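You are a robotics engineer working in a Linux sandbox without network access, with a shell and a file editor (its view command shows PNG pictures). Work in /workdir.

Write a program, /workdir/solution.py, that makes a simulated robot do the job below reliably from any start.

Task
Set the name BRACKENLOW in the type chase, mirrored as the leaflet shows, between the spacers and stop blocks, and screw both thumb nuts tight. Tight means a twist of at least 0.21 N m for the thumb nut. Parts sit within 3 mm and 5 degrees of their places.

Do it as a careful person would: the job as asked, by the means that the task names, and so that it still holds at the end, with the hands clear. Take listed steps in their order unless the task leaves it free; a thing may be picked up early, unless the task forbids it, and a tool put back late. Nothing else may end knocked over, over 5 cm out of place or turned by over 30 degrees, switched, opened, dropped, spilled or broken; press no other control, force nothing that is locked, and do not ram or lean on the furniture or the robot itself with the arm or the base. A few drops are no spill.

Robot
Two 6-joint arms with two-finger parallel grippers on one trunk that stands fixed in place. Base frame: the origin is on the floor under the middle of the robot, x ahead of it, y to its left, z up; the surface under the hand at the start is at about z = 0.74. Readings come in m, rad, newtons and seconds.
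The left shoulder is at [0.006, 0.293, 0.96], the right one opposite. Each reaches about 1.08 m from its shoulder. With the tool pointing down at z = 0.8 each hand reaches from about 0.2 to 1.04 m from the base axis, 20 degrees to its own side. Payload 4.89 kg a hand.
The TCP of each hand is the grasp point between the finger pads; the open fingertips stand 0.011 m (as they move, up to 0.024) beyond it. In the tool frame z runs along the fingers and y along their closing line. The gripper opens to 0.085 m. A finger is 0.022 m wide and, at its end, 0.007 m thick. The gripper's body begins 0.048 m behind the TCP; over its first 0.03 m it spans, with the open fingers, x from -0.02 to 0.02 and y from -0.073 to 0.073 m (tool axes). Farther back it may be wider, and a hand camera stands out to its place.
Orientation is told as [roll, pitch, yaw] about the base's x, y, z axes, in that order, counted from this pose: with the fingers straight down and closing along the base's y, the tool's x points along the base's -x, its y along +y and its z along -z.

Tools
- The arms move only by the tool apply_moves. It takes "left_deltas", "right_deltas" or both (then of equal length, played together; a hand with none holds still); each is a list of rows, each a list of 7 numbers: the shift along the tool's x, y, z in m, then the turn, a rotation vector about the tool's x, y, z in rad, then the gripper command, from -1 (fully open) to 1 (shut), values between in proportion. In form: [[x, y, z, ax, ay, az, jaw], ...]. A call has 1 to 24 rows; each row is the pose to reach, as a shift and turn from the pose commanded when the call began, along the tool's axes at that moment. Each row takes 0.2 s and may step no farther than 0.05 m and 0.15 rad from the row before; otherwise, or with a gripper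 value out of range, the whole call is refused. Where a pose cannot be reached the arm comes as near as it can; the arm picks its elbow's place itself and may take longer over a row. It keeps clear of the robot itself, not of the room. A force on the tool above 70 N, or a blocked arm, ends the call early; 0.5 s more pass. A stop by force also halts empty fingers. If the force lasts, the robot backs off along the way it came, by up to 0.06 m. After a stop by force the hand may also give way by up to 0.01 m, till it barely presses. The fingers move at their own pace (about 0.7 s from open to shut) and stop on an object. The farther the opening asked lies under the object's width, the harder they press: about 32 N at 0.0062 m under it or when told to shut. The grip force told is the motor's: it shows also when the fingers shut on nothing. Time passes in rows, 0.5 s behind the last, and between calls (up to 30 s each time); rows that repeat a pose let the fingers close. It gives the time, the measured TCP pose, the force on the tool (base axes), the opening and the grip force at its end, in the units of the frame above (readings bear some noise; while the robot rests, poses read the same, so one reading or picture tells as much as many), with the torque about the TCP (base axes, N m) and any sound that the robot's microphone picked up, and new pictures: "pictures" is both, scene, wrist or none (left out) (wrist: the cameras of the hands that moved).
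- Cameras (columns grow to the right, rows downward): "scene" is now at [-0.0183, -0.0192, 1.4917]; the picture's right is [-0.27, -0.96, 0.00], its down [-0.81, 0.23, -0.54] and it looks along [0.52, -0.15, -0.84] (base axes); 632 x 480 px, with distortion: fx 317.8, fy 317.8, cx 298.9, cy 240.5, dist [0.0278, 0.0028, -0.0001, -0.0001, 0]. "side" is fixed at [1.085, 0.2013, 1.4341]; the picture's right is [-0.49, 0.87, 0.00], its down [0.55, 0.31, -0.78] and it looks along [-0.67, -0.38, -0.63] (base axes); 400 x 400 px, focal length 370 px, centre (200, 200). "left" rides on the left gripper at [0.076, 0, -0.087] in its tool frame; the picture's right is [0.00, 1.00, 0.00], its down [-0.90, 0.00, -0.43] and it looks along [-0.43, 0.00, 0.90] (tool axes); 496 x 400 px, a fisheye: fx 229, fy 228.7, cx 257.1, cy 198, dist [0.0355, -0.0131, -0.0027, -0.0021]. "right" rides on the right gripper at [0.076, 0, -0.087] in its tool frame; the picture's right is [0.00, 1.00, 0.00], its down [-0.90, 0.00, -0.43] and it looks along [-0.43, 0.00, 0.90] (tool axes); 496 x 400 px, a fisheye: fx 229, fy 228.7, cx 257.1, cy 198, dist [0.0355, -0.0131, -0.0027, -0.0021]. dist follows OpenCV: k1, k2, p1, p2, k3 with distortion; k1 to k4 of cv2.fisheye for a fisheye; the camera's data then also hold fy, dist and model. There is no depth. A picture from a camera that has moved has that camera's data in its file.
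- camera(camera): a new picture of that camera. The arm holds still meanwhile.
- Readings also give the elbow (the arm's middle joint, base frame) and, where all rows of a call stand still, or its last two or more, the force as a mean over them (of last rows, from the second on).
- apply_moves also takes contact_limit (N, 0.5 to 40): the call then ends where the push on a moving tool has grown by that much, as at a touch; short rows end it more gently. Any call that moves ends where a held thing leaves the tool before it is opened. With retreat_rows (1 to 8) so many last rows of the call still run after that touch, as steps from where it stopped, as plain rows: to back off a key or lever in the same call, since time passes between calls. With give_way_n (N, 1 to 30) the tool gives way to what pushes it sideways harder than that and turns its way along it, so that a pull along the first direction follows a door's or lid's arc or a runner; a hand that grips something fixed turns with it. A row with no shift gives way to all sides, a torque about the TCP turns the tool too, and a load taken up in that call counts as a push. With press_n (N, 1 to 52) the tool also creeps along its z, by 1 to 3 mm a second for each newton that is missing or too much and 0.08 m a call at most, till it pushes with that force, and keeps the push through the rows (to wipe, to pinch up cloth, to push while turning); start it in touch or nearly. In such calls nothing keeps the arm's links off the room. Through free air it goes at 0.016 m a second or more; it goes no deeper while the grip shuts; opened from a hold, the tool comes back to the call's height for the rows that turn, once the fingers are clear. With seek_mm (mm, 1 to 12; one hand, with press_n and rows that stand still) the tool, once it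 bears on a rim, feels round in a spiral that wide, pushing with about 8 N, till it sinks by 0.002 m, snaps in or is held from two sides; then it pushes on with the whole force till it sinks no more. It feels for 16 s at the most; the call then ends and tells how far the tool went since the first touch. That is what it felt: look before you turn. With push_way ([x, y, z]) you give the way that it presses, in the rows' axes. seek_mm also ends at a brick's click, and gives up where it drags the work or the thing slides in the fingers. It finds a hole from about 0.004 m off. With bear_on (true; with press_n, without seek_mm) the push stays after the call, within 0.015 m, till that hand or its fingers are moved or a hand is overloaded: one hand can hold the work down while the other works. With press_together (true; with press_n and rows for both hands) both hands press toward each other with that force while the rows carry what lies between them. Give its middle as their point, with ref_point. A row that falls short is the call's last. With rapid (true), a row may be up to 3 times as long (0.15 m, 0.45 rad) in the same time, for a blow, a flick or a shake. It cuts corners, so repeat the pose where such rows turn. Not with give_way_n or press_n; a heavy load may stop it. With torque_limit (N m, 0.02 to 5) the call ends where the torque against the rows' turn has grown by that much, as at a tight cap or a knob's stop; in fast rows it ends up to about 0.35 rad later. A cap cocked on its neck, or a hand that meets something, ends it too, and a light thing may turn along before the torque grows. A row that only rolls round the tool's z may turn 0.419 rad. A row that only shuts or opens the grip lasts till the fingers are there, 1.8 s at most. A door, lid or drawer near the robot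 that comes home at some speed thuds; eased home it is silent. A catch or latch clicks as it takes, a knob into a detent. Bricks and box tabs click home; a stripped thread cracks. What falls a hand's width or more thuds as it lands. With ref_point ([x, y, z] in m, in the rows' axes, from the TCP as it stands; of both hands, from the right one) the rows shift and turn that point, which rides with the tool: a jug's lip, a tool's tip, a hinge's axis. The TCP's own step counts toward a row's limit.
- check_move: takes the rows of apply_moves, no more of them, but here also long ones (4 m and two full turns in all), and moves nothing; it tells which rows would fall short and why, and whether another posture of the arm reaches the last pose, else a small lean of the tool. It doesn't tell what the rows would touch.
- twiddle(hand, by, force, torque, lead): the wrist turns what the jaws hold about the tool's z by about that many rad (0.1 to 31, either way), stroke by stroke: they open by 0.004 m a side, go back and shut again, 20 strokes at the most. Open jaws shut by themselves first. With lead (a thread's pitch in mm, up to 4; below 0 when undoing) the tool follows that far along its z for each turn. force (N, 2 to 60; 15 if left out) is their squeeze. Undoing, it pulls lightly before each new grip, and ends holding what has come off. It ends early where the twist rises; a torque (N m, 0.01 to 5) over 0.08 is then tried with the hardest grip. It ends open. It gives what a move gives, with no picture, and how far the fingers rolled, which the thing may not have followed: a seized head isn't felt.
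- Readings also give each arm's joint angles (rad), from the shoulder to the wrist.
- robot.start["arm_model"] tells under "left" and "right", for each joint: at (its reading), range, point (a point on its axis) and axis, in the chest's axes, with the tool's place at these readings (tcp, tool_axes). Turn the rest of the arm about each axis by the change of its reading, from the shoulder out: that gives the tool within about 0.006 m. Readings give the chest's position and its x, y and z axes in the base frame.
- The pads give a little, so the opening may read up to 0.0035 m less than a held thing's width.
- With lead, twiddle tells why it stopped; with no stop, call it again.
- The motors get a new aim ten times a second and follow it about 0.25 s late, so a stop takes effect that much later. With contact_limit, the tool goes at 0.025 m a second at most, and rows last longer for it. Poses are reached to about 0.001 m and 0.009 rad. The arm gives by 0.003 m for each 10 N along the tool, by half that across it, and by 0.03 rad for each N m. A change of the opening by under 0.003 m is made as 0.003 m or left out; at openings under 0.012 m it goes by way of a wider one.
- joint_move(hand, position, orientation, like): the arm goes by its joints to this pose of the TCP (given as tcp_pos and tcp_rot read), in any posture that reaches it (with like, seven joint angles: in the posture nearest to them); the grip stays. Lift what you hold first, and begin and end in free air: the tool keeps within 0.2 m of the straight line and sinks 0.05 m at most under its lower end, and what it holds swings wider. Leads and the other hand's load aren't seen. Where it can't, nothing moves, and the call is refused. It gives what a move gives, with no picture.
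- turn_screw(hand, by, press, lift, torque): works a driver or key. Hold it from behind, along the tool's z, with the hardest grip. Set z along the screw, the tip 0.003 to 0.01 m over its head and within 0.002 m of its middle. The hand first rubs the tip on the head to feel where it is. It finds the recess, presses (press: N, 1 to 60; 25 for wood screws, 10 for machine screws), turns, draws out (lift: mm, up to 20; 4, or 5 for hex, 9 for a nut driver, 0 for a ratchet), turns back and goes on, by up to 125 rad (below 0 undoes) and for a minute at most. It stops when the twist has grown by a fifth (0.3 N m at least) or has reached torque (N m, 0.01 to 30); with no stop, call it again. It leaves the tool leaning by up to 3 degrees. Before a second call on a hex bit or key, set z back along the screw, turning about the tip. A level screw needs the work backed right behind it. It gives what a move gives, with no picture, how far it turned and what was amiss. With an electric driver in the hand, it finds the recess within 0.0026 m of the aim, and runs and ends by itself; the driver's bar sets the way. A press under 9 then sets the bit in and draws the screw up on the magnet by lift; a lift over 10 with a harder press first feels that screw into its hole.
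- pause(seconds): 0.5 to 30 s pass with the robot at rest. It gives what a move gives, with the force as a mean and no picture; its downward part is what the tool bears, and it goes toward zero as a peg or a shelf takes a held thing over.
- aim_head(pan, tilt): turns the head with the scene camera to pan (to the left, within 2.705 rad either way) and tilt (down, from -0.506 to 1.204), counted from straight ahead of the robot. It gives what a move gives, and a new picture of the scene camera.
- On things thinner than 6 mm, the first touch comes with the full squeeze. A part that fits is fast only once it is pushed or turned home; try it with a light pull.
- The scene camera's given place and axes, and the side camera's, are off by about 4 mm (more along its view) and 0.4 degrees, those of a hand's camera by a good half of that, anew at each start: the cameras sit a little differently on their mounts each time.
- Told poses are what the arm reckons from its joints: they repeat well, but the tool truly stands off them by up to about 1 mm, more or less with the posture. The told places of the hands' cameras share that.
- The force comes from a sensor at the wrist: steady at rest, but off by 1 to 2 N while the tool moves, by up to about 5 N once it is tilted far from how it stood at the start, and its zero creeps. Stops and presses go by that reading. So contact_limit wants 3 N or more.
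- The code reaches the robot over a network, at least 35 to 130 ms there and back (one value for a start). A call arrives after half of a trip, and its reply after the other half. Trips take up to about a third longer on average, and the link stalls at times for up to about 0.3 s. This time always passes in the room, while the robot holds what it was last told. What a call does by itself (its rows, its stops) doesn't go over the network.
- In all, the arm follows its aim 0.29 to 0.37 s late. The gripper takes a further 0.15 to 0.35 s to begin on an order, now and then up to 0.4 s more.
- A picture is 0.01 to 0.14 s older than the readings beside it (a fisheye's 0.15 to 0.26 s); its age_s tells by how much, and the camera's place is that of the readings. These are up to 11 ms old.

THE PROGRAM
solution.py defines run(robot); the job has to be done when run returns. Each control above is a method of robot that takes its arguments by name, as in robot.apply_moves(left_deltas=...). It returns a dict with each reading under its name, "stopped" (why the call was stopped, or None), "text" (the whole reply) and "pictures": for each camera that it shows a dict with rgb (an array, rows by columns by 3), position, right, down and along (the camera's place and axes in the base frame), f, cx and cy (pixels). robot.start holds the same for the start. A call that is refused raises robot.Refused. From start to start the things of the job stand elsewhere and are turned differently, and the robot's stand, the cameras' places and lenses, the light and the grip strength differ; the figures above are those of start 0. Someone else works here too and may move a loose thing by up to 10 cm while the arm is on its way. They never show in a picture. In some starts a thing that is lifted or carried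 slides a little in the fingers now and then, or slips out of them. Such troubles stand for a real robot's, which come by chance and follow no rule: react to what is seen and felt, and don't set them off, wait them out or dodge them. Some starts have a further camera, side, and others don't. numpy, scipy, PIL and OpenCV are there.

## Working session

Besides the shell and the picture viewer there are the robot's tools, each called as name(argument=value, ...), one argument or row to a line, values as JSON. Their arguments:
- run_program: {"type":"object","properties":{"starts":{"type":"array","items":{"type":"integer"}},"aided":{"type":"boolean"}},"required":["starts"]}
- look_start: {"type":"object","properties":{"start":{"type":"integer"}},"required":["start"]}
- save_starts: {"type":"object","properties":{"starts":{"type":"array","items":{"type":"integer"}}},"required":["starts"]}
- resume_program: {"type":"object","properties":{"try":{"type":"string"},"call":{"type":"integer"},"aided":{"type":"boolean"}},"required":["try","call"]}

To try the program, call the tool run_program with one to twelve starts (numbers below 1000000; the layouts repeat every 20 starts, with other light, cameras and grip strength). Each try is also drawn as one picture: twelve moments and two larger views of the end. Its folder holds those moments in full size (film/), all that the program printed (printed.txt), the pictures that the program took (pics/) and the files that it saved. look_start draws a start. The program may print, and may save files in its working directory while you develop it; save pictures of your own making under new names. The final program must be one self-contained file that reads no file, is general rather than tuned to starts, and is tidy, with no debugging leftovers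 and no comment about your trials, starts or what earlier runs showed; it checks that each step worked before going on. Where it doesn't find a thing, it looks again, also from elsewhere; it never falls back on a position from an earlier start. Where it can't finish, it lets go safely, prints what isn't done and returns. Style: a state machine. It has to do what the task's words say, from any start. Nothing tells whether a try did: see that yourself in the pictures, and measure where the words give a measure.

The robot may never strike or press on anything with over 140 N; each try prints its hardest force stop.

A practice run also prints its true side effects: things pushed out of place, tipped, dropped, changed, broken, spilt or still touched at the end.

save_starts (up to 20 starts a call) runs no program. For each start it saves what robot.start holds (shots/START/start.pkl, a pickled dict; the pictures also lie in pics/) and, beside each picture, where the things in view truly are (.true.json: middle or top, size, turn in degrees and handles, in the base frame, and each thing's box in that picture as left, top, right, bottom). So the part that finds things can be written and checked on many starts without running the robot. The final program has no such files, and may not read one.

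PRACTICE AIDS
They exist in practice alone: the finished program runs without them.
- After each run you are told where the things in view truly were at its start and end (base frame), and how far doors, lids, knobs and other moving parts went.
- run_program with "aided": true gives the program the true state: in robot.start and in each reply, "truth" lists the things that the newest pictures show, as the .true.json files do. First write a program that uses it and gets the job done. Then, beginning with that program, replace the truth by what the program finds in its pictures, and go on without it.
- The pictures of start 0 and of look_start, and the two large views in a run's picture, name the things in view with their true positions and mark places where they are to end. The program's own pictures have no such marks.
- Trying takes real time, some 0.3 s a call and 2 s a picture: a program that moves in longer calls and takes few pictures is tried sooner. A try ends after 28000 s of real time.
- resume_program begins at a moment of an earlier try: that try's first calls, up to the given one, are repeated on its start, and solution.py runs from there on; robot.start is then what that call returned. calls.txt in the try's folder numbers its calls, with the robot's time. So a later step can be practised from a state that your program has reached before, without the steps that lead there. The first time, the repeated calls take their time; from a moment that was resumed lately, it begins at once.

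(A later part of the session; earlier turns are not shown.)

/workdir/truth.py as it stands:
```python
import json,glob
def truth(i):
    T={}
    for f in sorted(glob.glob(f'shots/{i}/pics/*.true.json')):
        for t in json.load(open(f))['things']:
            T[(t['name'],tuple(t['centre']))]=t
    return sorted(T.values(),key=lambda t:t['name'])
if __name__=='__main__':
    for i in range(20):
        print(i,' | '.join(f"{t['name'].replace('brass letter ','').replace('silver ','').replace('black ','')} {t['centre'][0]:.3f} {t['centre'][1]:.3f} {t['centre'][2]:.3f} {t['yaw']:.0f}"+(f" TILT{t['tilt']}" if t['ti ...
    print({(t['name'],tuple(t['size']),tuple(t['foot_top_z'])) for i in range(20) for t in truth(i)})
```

```bash
cd /workdir && cat src/p30_model.py src/p35_find.py
```

```text
# ---------------------------------------------------------------- models

class Glyph:
    """The bright face of a letter, to be correlated with pictures."""

    REACH, TURNS = 16, 48

    def __init__(self, letter):
        self.image = np.zeros((161, 161), np.float32)
        rings = [np.array([point.split(",") for point in ring.split()], float)
                 for ring in GLYPHS[letter].split("/")]
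        cv2.fillPoly(self.image, [np.int32((ring / 2.5 + 80) * 16) for ring in rings], 1, shift=4)
        self.image = cv2.GaussianBlur(self.image, (0, 0), 2)
        self.half = SIZES[letter] / 2 - [0.5 * MM, 0.5 * MM, 0]
        self.points = plane_grid(pose([0, 0, self.half[2]]), *self.half[:2], MM).reshape(-1, 3)
        self.values = self.ink(self.points[None])[0]

    def ink(self, points):
        return sample(self.image, points[..., :2] / (0.25 * MM) + 80)

    def templates(self):
        """For each turn, the normalised glyph and its extent on a millimetre grid."""
        for turn in np.arange(self.TURNS) * 2 * np.pi / self.TURNS:
            points = plane_grid(pose(yaw=-turn), self.REACH * MM, self.REACH * MM, MM)
            extent = (np.abs(points[..., :2]) <= self.half[:2]).all(-1)
            ink = extent * (self.ink(points) - self.ink(points)[extent].mean())
            yield ink.ravel() / np.linalg.norm(ink), extent.ravel()

    def score(self, view, poses):
        gold, seen = view.flat(view.gold, transform(poses, self.points))
        count = seen.sum(-1, keepdims=True) + 1e-6
        gold, ink = (seen * (values - (seen * values).sum(-1, keepdims=True) / count)
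                     for values in (gold, self.values))
        spread = np.sqrt(((gold ** 2).sum(-1) + 9 * count[:, 0]) * (ink ** 2).sum(-1))
        return (gold * ink).sum(-1) / (spread + 1e-6) * np.minimum(2 * seen.mean(-1), 1)


class Solid:
    """The edges of a body, to be matched with colour steps in pictures."""

    def __init__(self, edges, spacing):
        rows = []
        for start, end, face, other_face in edges:
            length = np.linalg.norm(end - start)
            count = max(round(length / spacing), 1)
            rows += [(start + (end - start) * (k + 0.5) / count, (end - start) / length,
                      face, other_face) for k in range(count)]
        self.points, self.directions, *self.faces = map(np.array, zip(*rows))

    def contrasts(self, view, poses):
        """The colour step across each edge point, and how much each one counts."""
        points = transform(poses, self.points)
        pixels = view.project(points)
        along = view.project(transform(poses, self.points + MM * self.directions)) - pixels
        across = along[..., ::-1] * [-1.2, 1.2]
        across /= np.linalg.norm(along, axis=-1, keepdims=True) + 1e-9
        step = sample(view.colour, pixels + across) - sample(view.colour, pixels - across)
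        step = np.linalg.norm(step, axis=-1)
        sight = relative(poses, view.camera)[:, None, :3, 3] - self.points
        facing = sum(((sight * face).sum(-1) > 0).astype(int) for face in self.faces)
        heights = points[..., 2]
        sunk = (heights < RIM) & (heights.min(-1, keepdims=True) > FLOOR / 2)
        return step / (step + 0.25), np.array([0, 1, 0.5])[facing] * (view.shows(pixels) & ~sunk)

    def score(self, view, poses):
        contrast, weight = self.contrasts(view, poses)
        return (contrast * weight).sum(-1) / np.maximum(weight.sum(-1), 12)


def rim_edges(corners, height, up):
    """The level edges where the wall round anticlockwise corners meets a face."""
    corners = np.c_[corners, np.full(len(corners), height)]
    for start, end in zip(corners, np.roll(corners, -1, 0)):
        yield start, end, np.cross(end - start, [0, 0, 1]), np.array([0, 0, up])


def part_edges(kind):
    length, depth, height = SIZES[kind]
    corners = circle(length / 2, 32) if kind == "nut" else rectangle(length, depth)
    for up in (1, -1):
        yield from rim_edges(corners, up * height / 2, up)
        if kind in HOLE_RADII:
            for start, end, _, face in rim_edges(circle(HOLE_RADII[kind], 12), up * height / 2, up):
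                yield start, end, face, np.zeros(3)
    if kind != "nut":
        for x, y in corners:
            yield (np.array([x, y, -height / 2]), np.array([x, y, height / 2]),
                   np.array([x, 0, 0]), np.array([0, y, 0]))


GLYPH_MODELS = {letter: Glyph(letter) for letter in NAME}
SOLIDS = {kind: Solid(part_edges(kind), 2.5 * MM) for kind in SIZES}
SOLIDS["chase"] = Solid([*rim_edges(rectangle(CHASE_LENGTH, CHASE_WIDTH), RIM, 1),
                         *rim_edges(rectangle(CHASE_LENGTH, CHASE_WIDTH), 0, -1)], 4 * MM)
INKS, EXTENTS = (np.array(column, np.float32).T for column in zip(
    *(template for glyph in GLYPH_MODELS.values() for template in glyph.templates())))


def read_letter(view, top, reach=7):
    """The letter whose face is seen near a point: its name, pose and likeness."""
    side = 2 * Glyph.REACH + 1
    half = (Glyph.REACH + reach) * MM
    patch, _ = view.flat(view.gold, plane_grid(pose(top), half, half, MM))
    windows = np.lib.stride_tricks.sliding_window_view(patch, (side, side)).reshape(-1, side ** 2)
    counts = EXTENTS.sum(0)
    spread = windows ** 2 @ EXTENTS - (windows @ EXTENTS) ** 2 / counts + 9 * counts
    likeness = (windows @ INKS / np.sqrt(spread)).reshape(2 * reach + 1, 2 * reach + 1, len(NAME), -1)
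    row, column, index, turn = np.unravel_index(likeness.argmax(), likeness.shape)
    centre = top + np.array([(column - reach) * MM, (row - reach) * MM, -TYPE_HEIGHT / 2])
    return NAME[index], pose(centre, turn * 2 * np.pi / Glyph.TURNS), float(likeness.max())


# ---------------------------------------------------------------- finding things

@dataclass(eq=False)
class Part:
    """A loose part; its pose is that of the middle of its body."""

    kind: str
    pose: np.ndarray
    match: float = 0.0

    @property
    def position(self):
        return self.pose[:3, 3]

    @property
    def fits(self):
        return self.match > (0.78 if self.kind in NAME else 0.44)

    @property
    def half_height(self):
        return np.abs(self.pose[2, :3]) @ SIZES[self.kind] / 2

    @property
    def bottom(self):
        return self.position[2] - self.half_height

    @property
    def top(self):
        return self.position[2] + self.half_height

    def outline(self):
        """Its shadow on the mat."""
        if self.kind == "nut":
            return self.position[:2] + circle(SIZES["nut"][0] / 2, 12)
        corners = np.array(list(itertools.product((-0.5, 0.5), repeat=3))) * SIZES[self.kind]
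        return cv2.convexHull(np.float32(transform(self.pose, corners)[:, :2]))[:, 0]


def chase_obstacles(chase):
    """The outline and height of the chase's body, shaft, handle and studs."""
    pieces = [(rectangle(CHASE_LENGTH, CHASE_WIDTH), RIM),
              (rectangle(SHAFT_WIDTH, SHAFT_LENGTH) + [0, SHAFT_Y], RIM),
              (rectangle(HANDLE_WIDTH, HANDLE_LENGTH) + [0, HANDLE_Y], HANDLE_WIDTH)]
    pieces += [(circle(4 * MM, 8) + [x, 0], STUD_TOP) for x in (STUD_X, -STUD_X)]
    return [(laid_out(chase, outline), top) for outline, top in pieces]


def best_views(views, point, count):
    """The views that show a point most nearly from above."""
    around = point + np.c_[circle(15 * MM, 4), np.zeros(4)]
    showing = [view for view in views if view.shows(view.project(around)).all()]
    return sorted(showing, key=lambda view: distance(view.camera[:3, 3], point))[:count]


def fit_in_frame(views, kind, start, frame, spans, steps):
    """The part that best fits the views, searched from a start along a frame's axes."""
    attitude = relative(frame, start)
    models = [(GLYPH_MODELS[kind], 1), (SOLIDS[kind], 0.5)] if kind in NAME else [(SOLIDS[kind], 1)]

    def score(frames, models=models):
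        return sum(weight * model.score(view, frames @ attitude)
                   for view in views for model, weight in models) / len(views)

    frame, _ = best_pose(score, frame, spans, steps)
    return Part(kind, frame @ attitude, float(score(frame[None], models[:1])[0]))


def fit_part(views, kind, start, reach=2 * MM, turn=0.1):
    """The part that best fits the views near a pose, shifted and turned on the level."""
    frame = pose(start[:3, 3], yaw_of(start[:3, [np.abs(start[2, :2]).argmin()]]))
    stride = max(0.8 * MM, reach / 4)
    twist = 0 if kind == "nut" else max(0.06, turn / 10)
    return fit_in_frame(views, kind, start, frame, [reach, reach, 0, 0, 0, turn],
                        [stride, stride, 0, 0, 0, twist])


class Map:
    """Several views blended into one picture from straight above."""

    CELL, HEIGHT = 1.5 * MM, 20 * MM

    def __init__(self, views, centre, half_x, half_y):
        self.views, self.frame = views, pose([*centre[:2], self.HEIGHT])
        self.points = plane_grid(self.frame, half_x, half_y, self.CELL)
        total, weights = np.zeros(self.points.shape), np.zeros(self.points.shape[:2])
        for view in views:
            rgb, seen = view.flat(view.rgb, self.points)
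            sight = view.camera[:3, 3] - self.points
            weight = seen * (sight[..., 2] / np.linalg.norm(sight, axis=-1)) ** 16
            total += weight[..., None] * rgb
            weights += weight
        self.rgb = np.float32(total / (weights[..., None] + 1e-12))
        self.seen = weights > 1e-3
        green = greenness(cv2.blur(self.rgb, (2, 2))) > 0.08
        mat = cv2.morphologyEx(np.uint8(green), cv2.MORPH_CLOSE, np.ones((51, 51)))
        border = (cv2.dilate(mat, np.ones((15, 15))) > mat) & self.seen
        table = np.median(tint(self.rgb)[border], 0) if border.any() else np.inf
        on_table = (np.linalg.norm(tint(self.rgb) - table, axis=-1) < 0.08) & (mat == 0)
        self.things = np.float32(~(self.seen & (green | on_table)))
        self.things = cv2.morphologyEx(self.things, cv2.MORPH_OPEN, np.ones((3, 3)))

    def cells(self, points):
        return (points[..., :2] - self.points[0, 0, :2]) / self.CELL

    def erase(self, outline):
        cells = np.int32(np.round(self.cells(outline)))
        cv2.fillConvexPoly(self.things, cells, 0)
        cv2.polylines(self.things, [cells], True, 0, 3)

    def find_chase(self):
        """The chase's pose, or None."""
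        body = plane_grid(pose(), 0.15, 0.02, 0.01).reshape(-1, 3)[::2]
        rim = Solid(rim_edges(rectangle(CHASE_LENGTH + 0.02, CHASE_WIDTH + 0.02), 0, 1), 0.015)
        things = cv2.GaussianBlur(self.things, (0, 0), 3)

        def score(poses):
            inside, outside = (sample(things, self.cells(transform(poses, points))).mean(-1)
                               for points in (body, rim.points))
            return inside - outside

        spans = np.maximum(self.points[-1, -1] - self.frame[:3, 3] - 0.05, 0)
        rough, match = best_pose(score, self.frame, [*spans[:2], 0, 0, 0, np.pi / 2],
                                 [0.016, 0.012, 0, 0, 0, 0.1])
        sides = [pose([*rough[:2, 3], 0], yaw_of(rough) + turn) for turn in (0, np.pi)]
        grip = plane_grid(pose([0, HANDLE_Y, 0]), 0.004, 0.024, 0.004)
        redness = [sample(tint(self.rgb)[..., 0], self.cells(transform(side, grip))).mean()
                   for side in sides]
        if match < 0.6 or max(redness) < 0.15:
            return None
        return fit_chase(self.views, sides[np.argmax(redness)], 3 * MM)[0]

    def find_parts(self, kinds):
        """The parts of these kinds that show as spots on the map, the clearest first."""
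        parts = []
        around = cv2.blur(self.things, (45, 45))
        for _ in range(30):
            clearness = cv2.GaussianBlur(self.things, (0, 0), 4) * (around < 0.5) - around
            if clearness.max() < 0.2:
                break
            point = self.points[np.unravel_index(clearness.argmax(), clearness.shape)]
            part = identify(best_views(self.views, point, 2), point, kinds)
            self.erase(point[:2] + circle(7 * MM, 8))
            if part:
                self.erase(part.outline())
                parts.append(part)
        return parts


def fit_chase(views, start, reach):
    """The chase's pose that best fits the views near a start, and how well it does."""
    ends = transform(start, [[side * CHASE_LENGTH / 2, 0, RIM] for side in (1, -1)])
    lengthwise = any(distance(view.camera[:3, 3], end) < 0.1
                     for end in ends for view in best_views(views, end, 1))

    def score(poses):
        found = [SOLIDS["chase"].contrasts(view, poses) for view in views]
        return sum((contrast * weight).sum(-1) for contrast, weight in found) / sum(
            weight.sum(-1) + 1 for _, weight in found)

    return best_pose(score, start, [reach * lengthwise, reach, 0, 0, 0, reach / 0.2],
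                     [MM * lengthwise, 0.75 * MM, 0, 0, 0, 0.005])


def looks_right(part, views):
    """Whether a fitted part matches well and its upper face has the colour of its kind."""
    up = np.abs(part.pose[2, :3]).argmax()
    face = np.insert(np.r_[circle(0.28, 12), circle(0.36, 12)], up,
                     np.sign(part.pose[2, up]) / 2, axis=1)
    points = transform(part.pose, face * SIZES[part.kind])[None]
    colours = np.array([view.flat(view.colour, points)[0][0] for view in views])
    usual = np.median(colours, 1)
    even = np.linalg.norm(colours - usual[:, None], axis=-1).mean() < 0.2
    light = usual[:, 0].mean() - np.log(MAT_COLOUR.mean() + 20)
    shade = light < 0.45 if part.kind == "block" else light > -0.4
    return part.fits and even and shade and np.abs(usual[:, 1:]).max() < 0.22


def identify(views, point, kinds):
    """The part of one of these kinds that stands upright on the mat at a point, or None."""
    if not views:
        return None
    letter, start, _ = read_letter(views[0], np.array([*point[:2], TYPE_HEIGHT]))
    part = fit_part(views[:1], letter, start, 1.6 * MM, 0.3)
    if part.fits:
        return part
    for kind in ("block", "nut", "spacer"):
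        if kind in kinds:
            part = fit_part(views, kind, pose([*point[:2], SIZES[kind][2] / 2]), 6 * MM, np.pi / 2)
            if looks_right(part, views):
                return part
    return None


def calibrate(hand, views, letters):
    """Corrects the camera's mount till all views agree on the letters; gives the error left."""
    tops = np.array([transform(part.pose, [0, 0, TYPE_HEIGHT / 2]) for part in letters])
    sightings = []
    for view, (index, letter) in itertools.product(views, enumerate(letters)):
        if best_views([view], tops[index], 1) and distance(view.camera[:3, 3], tops[index]) < 0.13:
            name, start, _ = read_letter(view, tops[index], 13)
            seen = fit_part([view], name, start, MM, 0.06)
            if name == letter.kind and seen.match > 0.85:
                top = transform(seen.pose, [0, 0, TYPE_HEIGHT / 2])
                sightings.append((view, index, view.project(top)))
    if len(sightings) < 2 * len(views):
        return np.inf
    mount = hand.mount

    def errors(unknowns):
        hand.mount = nudged(mount, unknowns[:6] * MM)
        places = tops + np.c_[unknowns[6:].reshape(-1, 2) * MM, np.zeros(len(tops))]
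        pixels = [view.project(places[index]) - pixel for view, index, pixel in sightings]
        return np.r_[np.ravel(pixels), 0.04 * unknowns[:3], 0.02 * unknowns[3:]]

    result = least_squares(errors, np.zeros(6 + 2 * len(tops)), loss="soft_l1", f_scale=0.3)
    return float(np.median(np.abs(errors(result.x)[:2 * len(sightings)])))
```

```bash
cd /workdir && cat src/p4_hand.py src/p5_plan.py
```

```text
# ---------------------------------------------------------------- arms

FULL_OPENING = 85 * MM
FINGER_WIDTH, FINGER_THICKNESS = 22 * MM, 8 * MM
FINGERTIP = 24 * MM
HOVER = 90 * MM
WRIST_OFFSET, WRIST_RANGE = 0.134, 2.98
NEAREST, FARTHEST = 0.282, 0.89
POINTING_DOWN = np.diag([-1.0, 1.0, -1.0, 1.0])
CAMERA_MOUNT = np.array([[0, -0.9031, -0.4295, 0.0755], [1, 0, 0, 0],
                         [0, -0.4295, 0.9031, -0.0872], [0, 0, 0, 1]])


class Trouble(Exception):
    """A step did not go as planned."""


def tool_pose(position, yaw, lean=0.0):
    """The tool pointing down, turned by yaw and leant about its closing line."""
    return nudged(pose(position, yaw) @ POINTING_DOWN, [0, 0, 0, 0, lean, 0])


class Hand:
    """One arm with its gripper and camera."""

    def __init__(self, robot, side):
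        self.robot, self.side = robot, side
        self.inward = 1 if side == "right" else -1
        chest = np.array(robot.start["chest position"])
        self.shoulder = chest + robot.start["arm_model"][side]["point"][0]
        self.other_shoulder = self.shoulder * [1, -1, 1]
        self.mount, self.mat_height = CAMERA_MOUNT, TABLE_HEIGHT
        self.calibrated = False
        self.jaw = -1.0
        self.read(robot.start)
        self.adopt_measured_pose()

    def read(self, reply):
        self.position = reply[self.side + "_tcp_pos"] - np.array([0, 0, self.mat_height])
        self.tool = pose(self.position)
        self.tool[:3, :3] = Rotation.from_euler("xyz", reply[self.side + "_tcp_rot"]).as_matrix()
        self.tool = self.tool @ POINTING_DOWN
        self.force = np.array(reply[self.side + "_ft_force"])
        self.torque = np.array(reply[self.side + "_wrist_torque"])
        self.opening = reply[self.side + "_grip_width"]
        self.joints = reply[self.side + "_joint angles"]
        return reply

    def adopt_measured_pose(self):
        """Takes the measured pose as the commanded one, as the robot does after feeling."""
        self.aim = self.tool.copy()
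        rough = self.inward * (self.joints[0] - self.joints[-1])
        self.yaw = rough + wrap(yaw_of(self.tool[:3, [1]]) - np.pi / 2 - rough)
        self.lean = float(np.arctan2(self.tool[2, 0], -self.tool[2, 2]))

    def reaches(self, point):
        return NEAREST < distance(point, self.shoulder) < FARTHEST

    def within_reach(self, point):
        """The nearest level place to a point that the hand can get to."""
        arm = np.array(point[:2]) - self.shoulder[:2]
        radius = np.linalg.norm(arm)
        return self.shoulder[:2] + arm * np.clip(radius, NEAREST + MM, FARTHEST - MM) / radius

    def heading(self, point):
        """The tool's yaw over a point with the wrist in the middle of its range."""
        radius = max(distance(point, self.shoulder), WRIST_OFFSET)
        bearing = np.arctan2(point[1] - self.shoulder[1], point[0] - self.shoulder[0])
        return float(bearing - self.inward * np.arcsin(WRIST_OFFSET / radius))

    def wrist_yaw(self, point, yaw):
        """The yaw plus the whole turns with which the wrist gets there, or None."""
        turn = wrap(yaw - self.heading(point))
        return self.heading(point) + turn if abs(turn) < WRIST_RANGE else None

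    def rows(self, poses):
        steps = relative(self.aim, np.array(poses))
        turns = Rotation.from_matrix(steps[:, :3, :3]).as_rotvec()
        return [[*map(float, step[:3, 3]), *map(float, turn), self.jaw]
                for step, turn in zip(steps, turns)]

    def path(self, position, yaw, lean, step):
        start = np.array([*self.aim[:3, 3], self.yaw, self.lean])
        change = np.array([*position, yaw, lean]) - start
        count = np.ceil(max(np.linalg.norm(change[:3]) / step, np.hypot(*change[3:]) / 0.13, 1))
        path = [start + change * (k + 1) / count for k in range(int(count))]
        for row in path[:-1] if distance(position, start) > 0.02 else []:
            row[:2] = self.within_reach(row)
        return path

    def play(self, poses, **options):
        return self.read(self.robot.apply_moves(**{self.side + "_deltas": self.rows(poses)},
                                                **options))

    def move(self, position=None, yaw=None, lean=None, step=0.035, rest=0, **options):
        """Goes along a straight line; a stop leaves the aim where the tool got."""
        position = self.aim[:3, 3] if position is None else position
        path = self.path(position, self.yaw if yaw is None else yaw,
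                         self.lean if lean is None else lean, step)
        while path:
            leg, path = path[:20], path[20:]
            poses = [tool_pose(row[:3], *row[3:]) for row in leg]
            if path:
                reply = self.play(poses, **{**options, "pictures": "none"})
            else:
                reply = self.play(poses + poses[-1:] * rest, **options)
            if reply["stopped"] or np.linalg.norm(self.position - leg[-1][:3]) > 4 * MM:
                self.adopt_measured_pose()
                return {**reply, "stopped": reply["stopped"] or "the arm fell short"}
            self.aim, (self.yaw, self.lean) = poses[-1], leg[-1][3:]
            if np.linalg.norm(self.force) < 3:
                self.aim[:3, 3] += 0.25 * (self.position - self.aim[:3, 3])
        return reply

    def go(self, *where, **options):
        """A move through free air, which nothing should stop."""
        reply = self.move(*where, **options)
        if reply["stopped"]:
            raise Trouble(f"the {self.side} hand's move ended early: {reply['stopped']}")
        return reply

    def rise(self, height):
        if self.aim[2, 3] < height - MM:
            self.go([*self.aim[:2, 3], height], step=0.015)

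    def look(self, *where, **options):
        reply = self.go(*where, rest=3, pictures="wrist", **options)
        return View(reply["pictures"][self.side], self)

    def look_down(self, spot, yaw, height=HOVER, step=0.035):
        """Takes a picture with the camera as nearly over a spot as the arm allows."""
        place = self.within_reach(spot[:2] + CAMERA_MOUNT[0, 3] * direction(yaw))
        turn = np.clip(wrap(yaw - self.heading(place)), -WRIST_RANGE, WRIST_RANGE)
        return self.look([*place, height], self.heading(place) + turn, 0.0, step=step)

    def lower(self, height, step=1.5 * MM, limit=4):
        """Goes straight down to a height; tells whether it got there without a touch."""
        return not self.move([*self.aim[:2, 3], height], step=step, contact_limit=limit)["stopped"]

    def feel_mat(self, spot):
        """Learns the mat's height with the fingertips."""
        self.grip(20 * MM)
        self.go([*spot, HOVER], self.heading(spot), 0.0)
        self.lower(FINGERTIP + 8 * MM, 5 * MM)
        self.lower(FINGERTIP - 20 * MM)
        self.press(2)
        error = self.position[2] - FINGERTIP
        self.rise(HOVER)
        self.grip(FULL_OPENING)
        if abs(error) > 15 * MM:
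            raise Trouble("the mat is not where it should be felt")
        self.mat_height += error
        self.aim[2, 3] -= error

    @property
    def holding(self):
        return self.jaw == 1 and self.opening > 8 * MM

    def grip(self, opening):
        """Moves the fingers to an opening; zero shuts them with full force."""
        self.jaw = float(np.clip(1 - 2 * opening / FULL_OPENING, -1, 1))
        self.play([self.aim])

    def press(self, force, rows=3, **options):
        reply = self.play([self.aim] * rows, press_n=force, **options)
        self.adopt_measured_pose()
        return reply


# ---------------------------------------------------------------- planning

TIP_HEIGHT, NUT_TIP_HEIGHT, SHALLOW_GRIP = 12.5 * MM, 4 * MM, 5.5 * MM
FINGER_MARGIN = 1.5 * MM
ROOM_FOR_LAST = 1.0 * MM


@dataclass(eq=False)
class Slot:
    """A place at x along the chase; seat is the pose in which its part was last seen there."""

    kind: str
    x: float
    seat: np.ndarray = None

    @property
    def on_stud(self):
        return self.kind in HOLE_RADII

    def pose(self, x=None):
        bottom = FLOOR + (SIZES["block"][2] if self.kind == "nut" else 0)
        return pose([self.x if x is None else x, 0, bottom + SIZES[self.kind][2] / 2],
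                    np.pi * (self.kind in NAME))

    def face(self, side):
        return self.seat[0, 3] + side * SIZES[self.kind][0] / 2


def lay_out_line():
    """The slots from the W's end to the B's, with the slack shared evenly."""
    kinds = ["block", "spacer", *NAME[::-1], "spacer", "block"]
    lengths = np.array([SIZES[kind][0] for kind in kinds])
    pitches = (lengths[1:] + lengths[:-1]) / 2
    pitches += (2 * STUD_X - pitches.sum()) / len(pitches)
    return [Slot(kind, STUD_X - x) for kind, x in zip(kinds, np.r_[0, pitches.cumsum()])]


@dataclass
class Fitting:
    """How a part goes into its slot: lowered at entry, then slid along to home."""

    entry: float
    home: float
    finger_shift: float
    tip_height: float
    snug: bool = False


@dataclass
class Grasp:
    """Where a hand takes a part; without a turn it only serves to set the part aside."""

    hand: Hand
    position: np.ndarray
    yaw: float
    width: float
    opening: float
    direct: bool


def plan_fitting(line, slot):
    """Keeps the fingers clear of the slot's neighbours, or above them where it is snug."""
    if slot.on_stud:
        return Fitting(slot.x, slot.x, 0.0, NUT_TIP_HEIGHT if slot.kind == "nut" else TIP_HEIGHT)
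    index = line.index(slot)
    length, _, height = SIZES[slot.kind]
    upper = line[index - 1].face(-1)
    lower = next(other for other in line[index + 1:] if other.seat is not None).face(1)
    overhang = max(FINGER_WIDTH / 2 + FINGER_MARGIN - length / 2, 0)
    if upper - lower - length < 10 * MM:
        middle = (upper + lower) / 2
        return Fitting(middle, middle, overhang, height - SHALLOW_GRIP, snug=True)
    home = slot.x + ROOM_FOR_LAST * index / (len(line) - 3)
    return Fitting(min(home, upper - length / 2) - 3 * MM, home, -overhang, TIP_HEIGHT)


def widest_opening(position, yaw, width, obstacles):
    """The opening with which both fingers get down beside a part, or None."""
    frame = pose(position, yaw)
    tip = position[2] - FINGERTIP
    near = [outline for outline, top in obstacles if top > tip - 1.2 * MM]
    for play in (5 * MM, 3.5 * MM, 2 * MM):
        reach = width / 2 + (play + FINGER_THICKNESS) / 2
        finger = rectangle(FINGER_WIDTH, FINGER_THICKNESS + play)
        fingers = [laid_out(frame, finger + [0, side * reach]) for side in (1, -1)]
        if all(gap(finger, outline) > FINGER_MARGIN for finger in fingers for outline in near):
            return width + 2 * play
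    return None


def strain(hand, position, yaw):
    """How far the wrist must turn for a pose; infinite where the hand cannot take it."""
    wrist = hand.wrist_yaw(position, yaw)
    camera = position[:2] - CAMERA_MOUNT[0, 3] * direction(yaw)
    if wrist is None or not hand.reaches(position) or distance(camera, hand.other_shoulder) < 0.17:
        return np.inf
    return abs(wrist - hand.heading(position))


def direct_grasps(hand, part, goal, fitting):
    """Grasps from which the part can go straight to its goal: cost, position, yaw, width."""
    height = part.bottom + fitting.tip_height + FINGERTIP
    if part.kind == "nut":
        for yaw in hand.heading(part.position) + np.arange(-6, 6) * np.pi / 6:
            cost = strain(hand, part.position, yaw) + (0 if hand.reaches(goal[:, 3]) else np.inf)
            yield cost, np.array([*part.position[:2], height]), yaw, SIZES["nut"][0]
        return
    line_yaw = yaw_of(goal) - np.pi * (part.kind in NAME)
    there = goal[:2, 3] + fitting.finger_shift * direction(line_yaw)
    flips = (0, np.pi) if part.kind in ("block", "spacer", "O") else (0,)
    for flip, turn in itertools.product(flips, (0, np.pi)):
        along = yaw_of(part.pose) + flip + line_yaw - yaw_of(goal)
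        here = part.position[:2] + fitting.finger_shift * direction(along)
        cost = 0.3 * strain(hand, here, along + turn) + strain(hand, there, line_yaw + turn)
        yield cost, np.array([*here, height]), along + turn, DEPTH


def side_grasps(hand, part):
    """All other grasps, the deep and centred ones cheapest: cost, position, yaw, width."""
    length, depth, _ = SIZES[part.kind]
    tips = {part.bottom + (NUT_TIP_HEIGHT if part.kind == "nut" else TIP_HEIGHT): 0,
            part.top - 4.5 * MM: 3}
    for quarter, shift, tip in itertools.product(range(4), np.arange(-3, 4) * 3 * MM, tips):
        yaw = yaw_of(part.pose) + quarter * np.pi / 2
        here = part.position[:2] + shift * direction(yaw)
        cost = 0.3 * strain(hand, here, yaw) + abs(shift) / (3 * MM) + tips[tip]
        yield cost, np.array([*here, tip + FINGERTIP]), yaw, length if quarter % 2 else depth


def plan_grasp(hands, part, goal, fitting, obstacles):
    """The best grasp with room for the fingers, by the first hand that has one."""
    obstacles = [(outline, top) for outline, top in obstacles
                 if gap(outline, part.outline()) < 30 * MM]
    for direct, hand in itertools.product((True, False), hands):
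        options = direct_grasps(hand, part, goal, fitting) if direct else side_grasps(hand, part)
        for cost, position, yaw, width in sorted(options, key=lambda option: option[0]):
            opening = np.isfinite(cost) and widest_opening(position, yaw, width, obstacles)
            if opening:
                return Grasp(hand, position, hand.wrist_yaw(position, yaw), width, opening, direct)
    raise Trouble(f"there is no room to take the {part.kind}")


def free_spot(mat, obstacles, hands, near):
    """A place on the mat with room all round it that the hands reach, close to a point."""
    spots = plane_grid(pose([*mat.mean(0), 0]), 0.3, 0.3, 0.01).reshape(-1, 3)[:, :2]

    def inside(outline, spot):
        return cv2.pointPolygonTest(np.float32(outline), tuple(map(float, spot)), True)

    def merit(spot):
        room = min([inside(mat, spot) + 0.01] + [-inside(outline, spot) for outline, _ in obstacles])
        reached = sum(hand.reaches(spot + step) for hand in hands for step in circle(0.015, 4))
        return 10 * min(room, 0.045) + 0.1 * reached - distance(spot, near)

    return max((spot for spot in spots if inside(mat, spot) > 0.02), key=merit)
```

```bash
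cd /workdir && cat src/p6_job.py src/dev_log.py dev/ds.py dev/vw.py dev/rep.py
```

```text
# ---------------------------------------------------------------- the job

SURVEY_HEIGHT = 103 * MM
CARRY_CLEARANCE = 52 * MM
CARRY_STEP = 0.02
REST_PLACES = {"right": (0.55, -0.33, 0.46), "left": (0.5, 0.33, 0.36)}
THREAD_LEAD, THREAD_TOP, NUT_TORQUE = 1.25, 40 * MM, 0.3
MOST_TROUBLES = 4


class Job:
    """The state machine: each state is a method that returns the next one."""

    def __init__(self, robot):
        self.robot = robot
        self.right, self.left = self.hands = [Hand(robot, "right"), Hand(robot, "left")]
        self.hand = self.left
        self.line = lay_out_line()
        self.steps = [self.line[0], self.line[-1], *self.line[1:-1],
                      Slot("nut", STUD_X), Slot("nut", -STUD_X)]
        self.mat = self.chase = self.slot = self.part = self.grasp = self.held = None
        self.loose = []
        self.troubles = 0

    def run(self):
        state = self.locate_mat
        while state:
            try:
                state = state()
            except (Trouble, self.robot.Refused) as trouble:
                print(f"{state.__name__}: {trouble}")
                self.troubles += 1
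                state = self.recover if self.troubles < MOST_TROUBLES else self.finish

    # What is known of the scene.

    def placed(self):
        return [Part(slot.kind, self.chase @ slot.seat) for slot in self.steps
                if slot.seat is not None]

    def obstacles(self, but=None):
        parts = [part for part in self.loose + self.placed() if part is not but]
        return chase_obstacles(self.chase) + [(part.outline(), part.top) for part in parts]

    def read_views(self, views, kinds):
        """Finds the chase and the loose parts anew."""
        overview = Map(views, self.mat.mean(0), *(np.ptp(self.mat, axis=0) / 2 + 0.06))
        chase = overview.find_chase()
        if chase is None:
            raise Trouble("the chase is not to be seen")
        self.chase = chase
        for outline, _ in chase_obstacles(chase):
            overview.erase(outline)
        self.loose = overview.find_parts(kinds)

    def follow_chase(self, view):
        """Refines the chase's pose from a close view."""
        chase, match = fit_chase([view], self.chase, 2.5 * MM)
        debug('chase', match, relative(self.chase, chase))
        if match < 0.4:
            raise Trouble("the chase is no longer where it was")
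        self.chase = chase

    # The hands.

    def park(self, hand):
        place = REST_PLACES[hand.side]
        hand.rise(max(SURVEY_HEIGHT, min(place[2], 0.36)))
        hand.go(place, 0.0, 0.0)

    def take_over(self, hand):
        """Brings a hand over the mat once the other one is out of the way."""
        if hand is not self.hand:
            self.park(self.hand)
            self.hand = hand
            middle = hand.within_reach(self.mat.mean(0))
            hand.go([*middle, max(hand.aim[2, 3], 0.25)], hand.heading(middle), 0.0)

    def calibrate_hand(self, views=()):
        """Feels the mat and looks at the letters from several sides."""
        hand = self.hand
        hand.feel_mat(free_spot(self.mat, self.obstacles(), [hand], self.chase[:2, 3]))
        letters = [part for part in self.loose + self.placed() if part.kind in NAME]
        if len(letters) < 4:
            raise Trouble("too few letters are to be seen")
        middle = np.median([part.position[:2] for part in letters], 0)
        views = list(views)
        for turn, shift in ((-2.3, 0), (-0.8, -0.05), (-0.8, 0.05), (0.8, 0), (2.3, 0)):
            views.append(hand.look_down(middle + [shift, 0], hand.heading(middle) + turn))
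        error = calibrate(hand, views, letters)
        debug('calibrated', hand.side, error, hand.mat_height, relative(CAMERA_MOUNT, hand.mount))
        if error > 0.4:
            raise Trouble(f"the {hand.side} camera's views do not agree")
        hand.calibrated = True

    def carried(self):
        """The held part where the hand is aiming now."""
        return Part(self.part.kind, self.hand.aim @ self.held)

    def height_for(self, bottom):
        """The tool's height at which the held part's foot is at a given height."""
        return self.hand.aim[2, 3] + bottom - self.carried().bottom

    def release(self):
        self.hand.grip(self.grasp.width + 8 * MM)
        self.hand.rise(HOVER)

    # The states.

    def locate_mat(self):
        picture = self.robot.start["pictures"]["scene"]
        for pan in (-0.3, 0.0, -0.6, 0.4):
            self.mat = find_mat(picture)
            if self.mat is not None:
                return self.survey
            self.park(self.left)
            picture = self.robot.aim_head(pan=pan, tilt=1.0)["pictures"]["scene"]
        raise Trouble("the mat is not to be seen")

    def survey(self):
        if not self.hand.holding:
            self.take_over(self.right)
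            self.hand.grip(FULL_OPENING)
        low, high = self.mat.min(0), self.mat.max(0)
        xs = np.linspace(low[0] + 0.05, high[0] - 0.07, 4)
        spots = [(x, low[1] + 0.1) for x in xs[::-1]] + [(x, high[1] - 0.09) for x in xs]
        self.hand.go([*self.hand.aim[:2, 3], max(self.hand.aim[2, 3], SURVEY_HEIGHT)], lean=0.0)
        views = [self.hand.look_down(np.array(spot), 0.0, SURVEY_HEIGHT) for spot in spots]
        if not self.hand.calibrated:
            self.read_views(views, SIZES)
            self.calibrate_hand(views)
        self.read_views(views, SIZES)
        debug('found', [(p.kind, p.position[:2].round(3).tolist()) for p in self.loose])
        return self.set_aside if self.hand.holding else self.choose

    def choose(self):
        """Picks the leaflet's next step, a part for it and the hand to do it with."""
        self.slot = next((slot for slot in self.steps if slot.seat is None), None)
        if self.slot is None:
            return self.finish
        self.fitting = plan_fitting(self.line, self.slot)
        goal = self.chase @ self.slot.pose(self.fitting.entry)
        parts = [part for part in self.loose if part.kind == self.slot.kind]
        if not parts:
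            raise Trouble(f"no loose {self.slot.kind} is to be seen")
        self.part = min(parts, key=lambda part: distance(part.position, goal[:, 3]))
        self.grasp = plan_grasp(self.hands, self.part, goal, self.fitting, self.obstacles(self.part))
        self.take_over(self.grasp.hand)
        if not self.hand.calibrated:
            self.calibrate_hand()
        return self.look_at_part

    def look_at_part(self):
        """Makes sure that the part is still there and plans the grasp from close by."""
        spot = self.part.position[:2] - 0.02 * direction(self.grasp.yaw)
        view = self.hand.look_down(spot, self.grasp.yaw)
        seen = fit_part([view], self.part.kind, self.part.pose, 3.2 * MM, 0.12)
        debug('look', seen.kind, seen.match, relative(self.part.pose, seen.pose))
        if not seen.fits:
            raise Trouble(f"the {seen.kind} is no longer where it was")
        self.part.pose = seen.pose
        goal = self.chase @ self.slot.pose(self.fitting.entry)
        self.grasp = plan_grasp([self.hand], self.part, goal, self.fitting, self.obstacles(self.part))
        return self.pick

    def pick(self):
        hand, grasp = self.hand, self.grasp
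        hand.grip(grasp.opening)
        hand.go([*grasp.position[:2], HOVER], grasp.yaw)
        if not (hand.lower(self.part.top + FINGERTIP + 6 * MM, 5 * MM)
                and hand.lower(grasp.position[2], 2.5 * MM)):
            raise Trouble(f"the fingers met something on the way to the {self.part.kind}")
        hand.grip(0)
        debug('grip', hand.opening, hand.force, hand.position - grasp.position, grasp.direct)
        if not -3.5 * MM < hand.opening - grasp.width < 2 * MM:
            hand.grip(grasp.opening)
            raise Trouble(f"the fingers did not close on the {self.part.kind}")
        self.loose.remove(self.part)
        self.held = relative(hand.tool, self.part.pose)
        self.held[1, 3] = 0
        self.held[:3, :3] = (relative(hand.tool, pose(yaw=hand.yaw))[:3, :3] @ pose(
            yaw=np.round((yaw_of(self.part.pose) - hand.yaw) / (np.pi / 2)) * np.pi / 2)[:3, :3])
        hand.rise(max(HOVER, self.height_for(CARRY_CLEARANCE)))
        if not grasp.direct:
            return self.set_aside
        return self.carry

    def set_aside(self):
        """Stands the held part on a free spot, lined up for the next grasp."""
        hand = self.hand
        spot = free_spot(self.mat, self.obstacles(), self.hands, hand.position)
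        turn = yaw_of(self.chase @ self.slot.pose()) - yaw_of(self.carried().pose)
        yaws = [hand.yaw + turn + quarter * np.pi / 2 for quarter in range(4)]
        yaw = min(yaws, key=lambda yaw: strain(hand, spot, yaw) + 3 * abs(wrap(yaw - yaws[0])))
        hand.go([*spot, hand.aim[2, 3]], hand.wrist_yaw(spot, yaw), step=CARRY_STEP)
        hand.lower(self.height_for(12 * MM), 5 * MM)
        hand.lower(self.height_for(-3 * MM))
        self.part.pose = self.carried().pose
        self.part.pose[2, 3] = self.part.half_height
        self.release()
        self.loose.append(self.part)
        return self.choose

    def tool_over_slot(self):
        """The tool's level place and yaw that put the held part over its entry."""
        goal = self.chase @ self.slot.pose(self.fitting.entry)
        carried = self.carried()
        turn = yaw_of(goal) - yaw_of(carried.pose)
        turns = {"nut": np.arange(12) * np.pi / 6}.get(
            carried.kind, (turn, turn + np.pi) if carried.kind in ("block", "spacer", "O") else (turn,))
        options = [(goal[:2, 3] + laid_out(pose(yaw=turn), self.hand.aim[:2, 3] - carried.position[:2]),
                    self.hand.yaw + turn) for turn in turns]
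        if self.fitting.finger_shift:
            wanted = goal[:2, 3] + self.fitting.finger_shift * self.chase[:2, 0]
            options = [min(options, key=lambda option: distance(option[0], wanted))]
        place, yaw = min(options, key=lambda option: strain(self.hand, *option))
        return place, self.hand.heading(place) + wrap(yaw - self.hand.heading(place))

    def carry(self):
        """Takes the part to the chase and looks at both before it goes in."""
        hand = self.hand
        place, yaw = self.tool_over_slot()
        view = hand.look_down(place - 0.02 * direction(yaw), yaw, hand.aim[2, 3], CARRY_STEP)
        self.follow_chase(view)
        start = hand.tool @ self.held
        frame = nudged(hand.tool, [*self.held[:3, 3], 0, 0, 0])
        seen = fit_in_frame([view], self.part.kind, start, frame, [3 * MM, 0, 0, 0, 0, 0], [0.6 * MM, 0, 0, 0, 0, 0])
        free = fit_in_frame([view], self.part.kind, start, frame, [4 * MM, 0, 4 * MM, 0, 0.2, 0], [MM, 0, MM, 0, 0.05, 0])
        debug('held', seen.match, relative(frame, seen.pose @ relative(start, frame)), free.match, relative(frame, free.pose @ relative(start, frame)))
        return self.start_nut if self.slot.kind == "nut" else self.insert

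    def insert(self):
        """Lowers the part into the pocket, feeling for it if need be, and pushes it home."""
        hand, fitting = self.hand, self.fitting
        place, yaw = self.tool_over_slot()
        hand.go([*place, hand.aim[2, 3]], yaw, step=CARRY_STEP)
        depth = FLOOR + SHOULDER_HEIGHT - fitting.tip_height if fitting.snug else FLOOR + 0.5 * MM
        if not self.slot.on_stud:
            hand.lower(self.height_for(36 * MM), 4 * MM)
        for _ in range(5):
            if hand.lower(self.height_for(depth)) or self.carried().bottom < depth + 1.2 * MM:
                break
            debug('stopped at', self.carried().bottom, hand.force, hand.torque)
            if self.carried().bottom > RIM - 1.5 * MM:
                reply = hand.press(6, seek_mm=2)
                debug('seek', reply['stopped'], self.carried().bottom, relative(self.chase, self.carried().pose))
        else:
            raise Trouble(f"the {self.part.kind} does not go into the chase")
        debug('down', hand.force, relative(self.chase, self.carried().pose))
        for _ in range(3):
            left = fitting.home - relative(self.chase, hand.tool @ self.held)[0, 3]
            if fitting.home == fitting.entry or left < 0.55 * MM:
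                break
            reply = hand.move(hand.aim[:3, 3] + left * self.chase[:3, 0], step=0.6 * MM, contact_limit=4)
            debug('pushed', bool(reply['stopped']), fitting.home - relative(self.chase, hand.tool @ self.held)[0, 3], hand.force)
        self.release()
        return self.check_seat

    def check_seat(self):
        """Looks from the side, where a part that stands too high seems out of line."""
        expected = self.chase @ self.slot.pose(self.fitting.home)
        spot = expected[:2, 3] + 0.08 * self.chase[:2, 1] - 0.02 * direction(self.hand.yaw)
        view = self.hand.look_down(spot, self.hand.yaw)
        self.follow_chase(view)
        seen = fit_part([view], self.slot.kind, expected, 3.2 * MM)
        error = relative(self.chase, seen.pose) @ np.linalg.inv(self.slot.pose(self.fitting.home))
        debug('seat', seen.kind, seen.match, relative(self.chase @ pose([self.fitting.home,0,0]), seen.pose @ pose(yaw=np.pi*(seen.kind in NAME))))
        self.slot.seat = self.slot.pose(None if self.slot.on_stud else relative(self.chase, seen.pose)[0, 3])
        return self.choose

    def start_nut(self):
        """Sets the nut on its stud and turns it till the thread takes."""
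        hand = self.hand
        place, yaw = self.tool_over_slot()
        hand.go([*place, hand.aim[2, 3]], yaw + 1.0, step=CARRY_STEP)
        hand.lower(self.height_for(THREAD_TOP - 2 * MM))
        debug('nut down', self.carried().bottom, hand.force)
        if self.carried().bottom > THREAD_TOP + 2 * MM:
            reply = hand.press(5, seek_mm=2)
            debug('seek', reply['stopped'], self.carried().bottom, relative(self.chase, self.carried().pose))
        hand.play([nudged(hand.aim, [0, 0, 0, 0, 0, 0.2 * k]) for k in range(1, 16)], press_n=4)
        hand.adopt_measured_pose()
        debug('turned', self.carried().bottom, hand.force, hand.torque)
        if self.carried().bottom > THREAD_TOP + 1.5 * MM:
            raise Trouble("the nut does not take the thread")
        return self.tighten

    def tighten(self):
        hand = self.hand
        stud = transform(self.chase, [self.slot.x, 0, 0])
        for _ in range(8):
            reply = hand.read(self.robot.twiddle(hand=hand.side, by=25, force=20,
                                                 torque=NUT_TORQUE, lead=THREAD_LEAD))
            hand.adopt_measured_pose()
            hand.jaw = 1 - 2 * hand.opening / FULL_OPENING
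            debug('twiddle', reply['stopped'], reply['fingers rolled'], relative(self.chase, hand.tool)[:3, 3], hand.lean)
            hand.go([*stud[:2], 38 * MM + FINGERTIP], lean=0.0, step=2 * MM)
            if "rose to the torque" in reply["text"]:
                break
        hand.grip(0)
        yaw = hand.yaw
        reply = hand.move(yaw=yaw - 0.39, torque_limit=0.25)
        debug('proof', reply['stopped'], hand.yaw - yaw, hand.torque)
        hand.grip(40 * MM)
        hand.rise(HOVER)
        return self.check_seat

    def recover(self):
        if not self.hand.holding:
            self.hand.grip(self.hand.opening + 4 * MM)
        self.hand.rise(SURVEY_HEIGHT)
        return self.survey if self.mat is not None else self.locate_mat

    def finish(self):
        self.hand.rise(0.25)
        undone = [slot.kind for slot in self.steps if slot.seat is None]
        print("Not done: " + ", ".join(undone) if undone else "The name is set and locked.")


def run(robot):
    Job(robot).run()


import pickle as _pickle, time as _time
class _Rec:
    def __init__(s, robot):
        s._r = robot; s.start = robot.start; s.Refused = robot.Refused; s.log = [dict(name='start', kw={}, reply=robot.start)]
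    def __getattr__(s, name):
        fn = getattr(s._r, name)
        def call(**kw):
            r = fn(**kw); s.log.append(dict(name=name, kw=kw, reply=r)); return r
        return call
_run = run
def run(robot):
    rec = _Rec(robot); _LOG.append(rec); t = _time.process_time()
    try: _run(rec)
    finally:
        print('cpu', round(_time.process_time() - t, 1))
        _pickle.dump(rec.log, open('log.pkl', 'wb'))
def debug(*a):
    out=[]
    for x in a:
        if isinstance(x,np.ndarray) and x.shape==(4,4):
            out.append('['+' '.join(f'{v:.1f}' for v in x[:3,3]*1e3)+' | '+' '.join(f'{v:.0f}' for v in Rotation.from_matrix(x[:3,:3]).as_rotvec()*1e3)+']')
        elif isinstance(x,np.ndarray): out.append(str(np.round(x,4).tolist()))
        elif isinstance(x,float): out.append(f'{x:.4f}')
        else: out.append(str(x))
    _dbg.write(f"#{len(_LOG[0].log)-1} "+' '.join(out)+'\n'); _dbg.flush()
_dbg=open('debug.txt','w')
_LOG=[]
_print=print
def print(*a):
    _print(*a); debug('PRINT',*a)
import pickle,sys,numpy as np,cv2,glob,time
sys.path.insert(0,'/workdir'); sys.path.insert(0,'/workdir/dev')
from vw import grid
from truth import truth
import os; os.chdir('/workdir')
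for f in sorted(glob.glob('/workdir/src/p[0-9]*.py')): exec(compile(open(f).read(),f,'exec'))
class FakeRobot:
    def __init__(s,start): s.start=start
def load(run):
    log=pickle.load(open(f'/workdir/runs/{run}/log.pkl','rb'))
    rb=FakeRobot(log[0]['reply']); H={s:Hand(rb,s) for s in ('right','left')}
    views=[]
    for i,e in enumerate(log[1:],1):
        r=e['reply']
        for s in H:
            if s in r.get('pictures',{}):
                H[s].read(r); v=View(r['pictures'][s],H[s]); v.call=i; v.raw=r['pictures'][s]['rgb']; v.truth=r.get('truth'); views.append(v)
    return log,H,views
import numpy as np, cv2, pickle, sys
def grid(ims,cols,fx=1,path='/workdir/v/g.png'):
    ims=[cv2.resize(i,None,fx=fx,fy=fx,interpolation=cv2.INTER_CUBIC) if fx!=1 else i for i in ims]
    h=max(i.shape[0] for i in ims); w=max(i.shape[1] for i in ims)
    rows=(len(ims)+cols-1)//cols
    G=np.zeros((rows*h,cols*w,3),np.uint8)
    for k,i in enumerate(ims):
        if i.ndim==2: i=np.dstack([i]*3)
        G[k//cols*h:k//cols*h+i.shape[0],k%cols*w:k%cols*w+i.shape[1]]=i
    cv2.imwrite(path,G[...,::-1])
import sys,re,pickle,numpy as np
sys.path.insert(0,'/workdir/dev')
W=dict(zip("BRACKENLOW",(18.9, 19.9, 21.6, 18.1, 20.8, 16.8, 22.5, 15.5, 23.5, 27.9)))
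def final(run):
    log=pickle.load(open(f'/workdir/runs/{run}/log.pkl','rb'))
    return log
if __name__=='__main__':
    for run in sys.argv[2:]:
        print('==',run)
        for l in open(f'/workdir/runs/{run}/debug.txt'):
            if re.search(sys.argv[1],l): print(l.rstrip()[:200])
```

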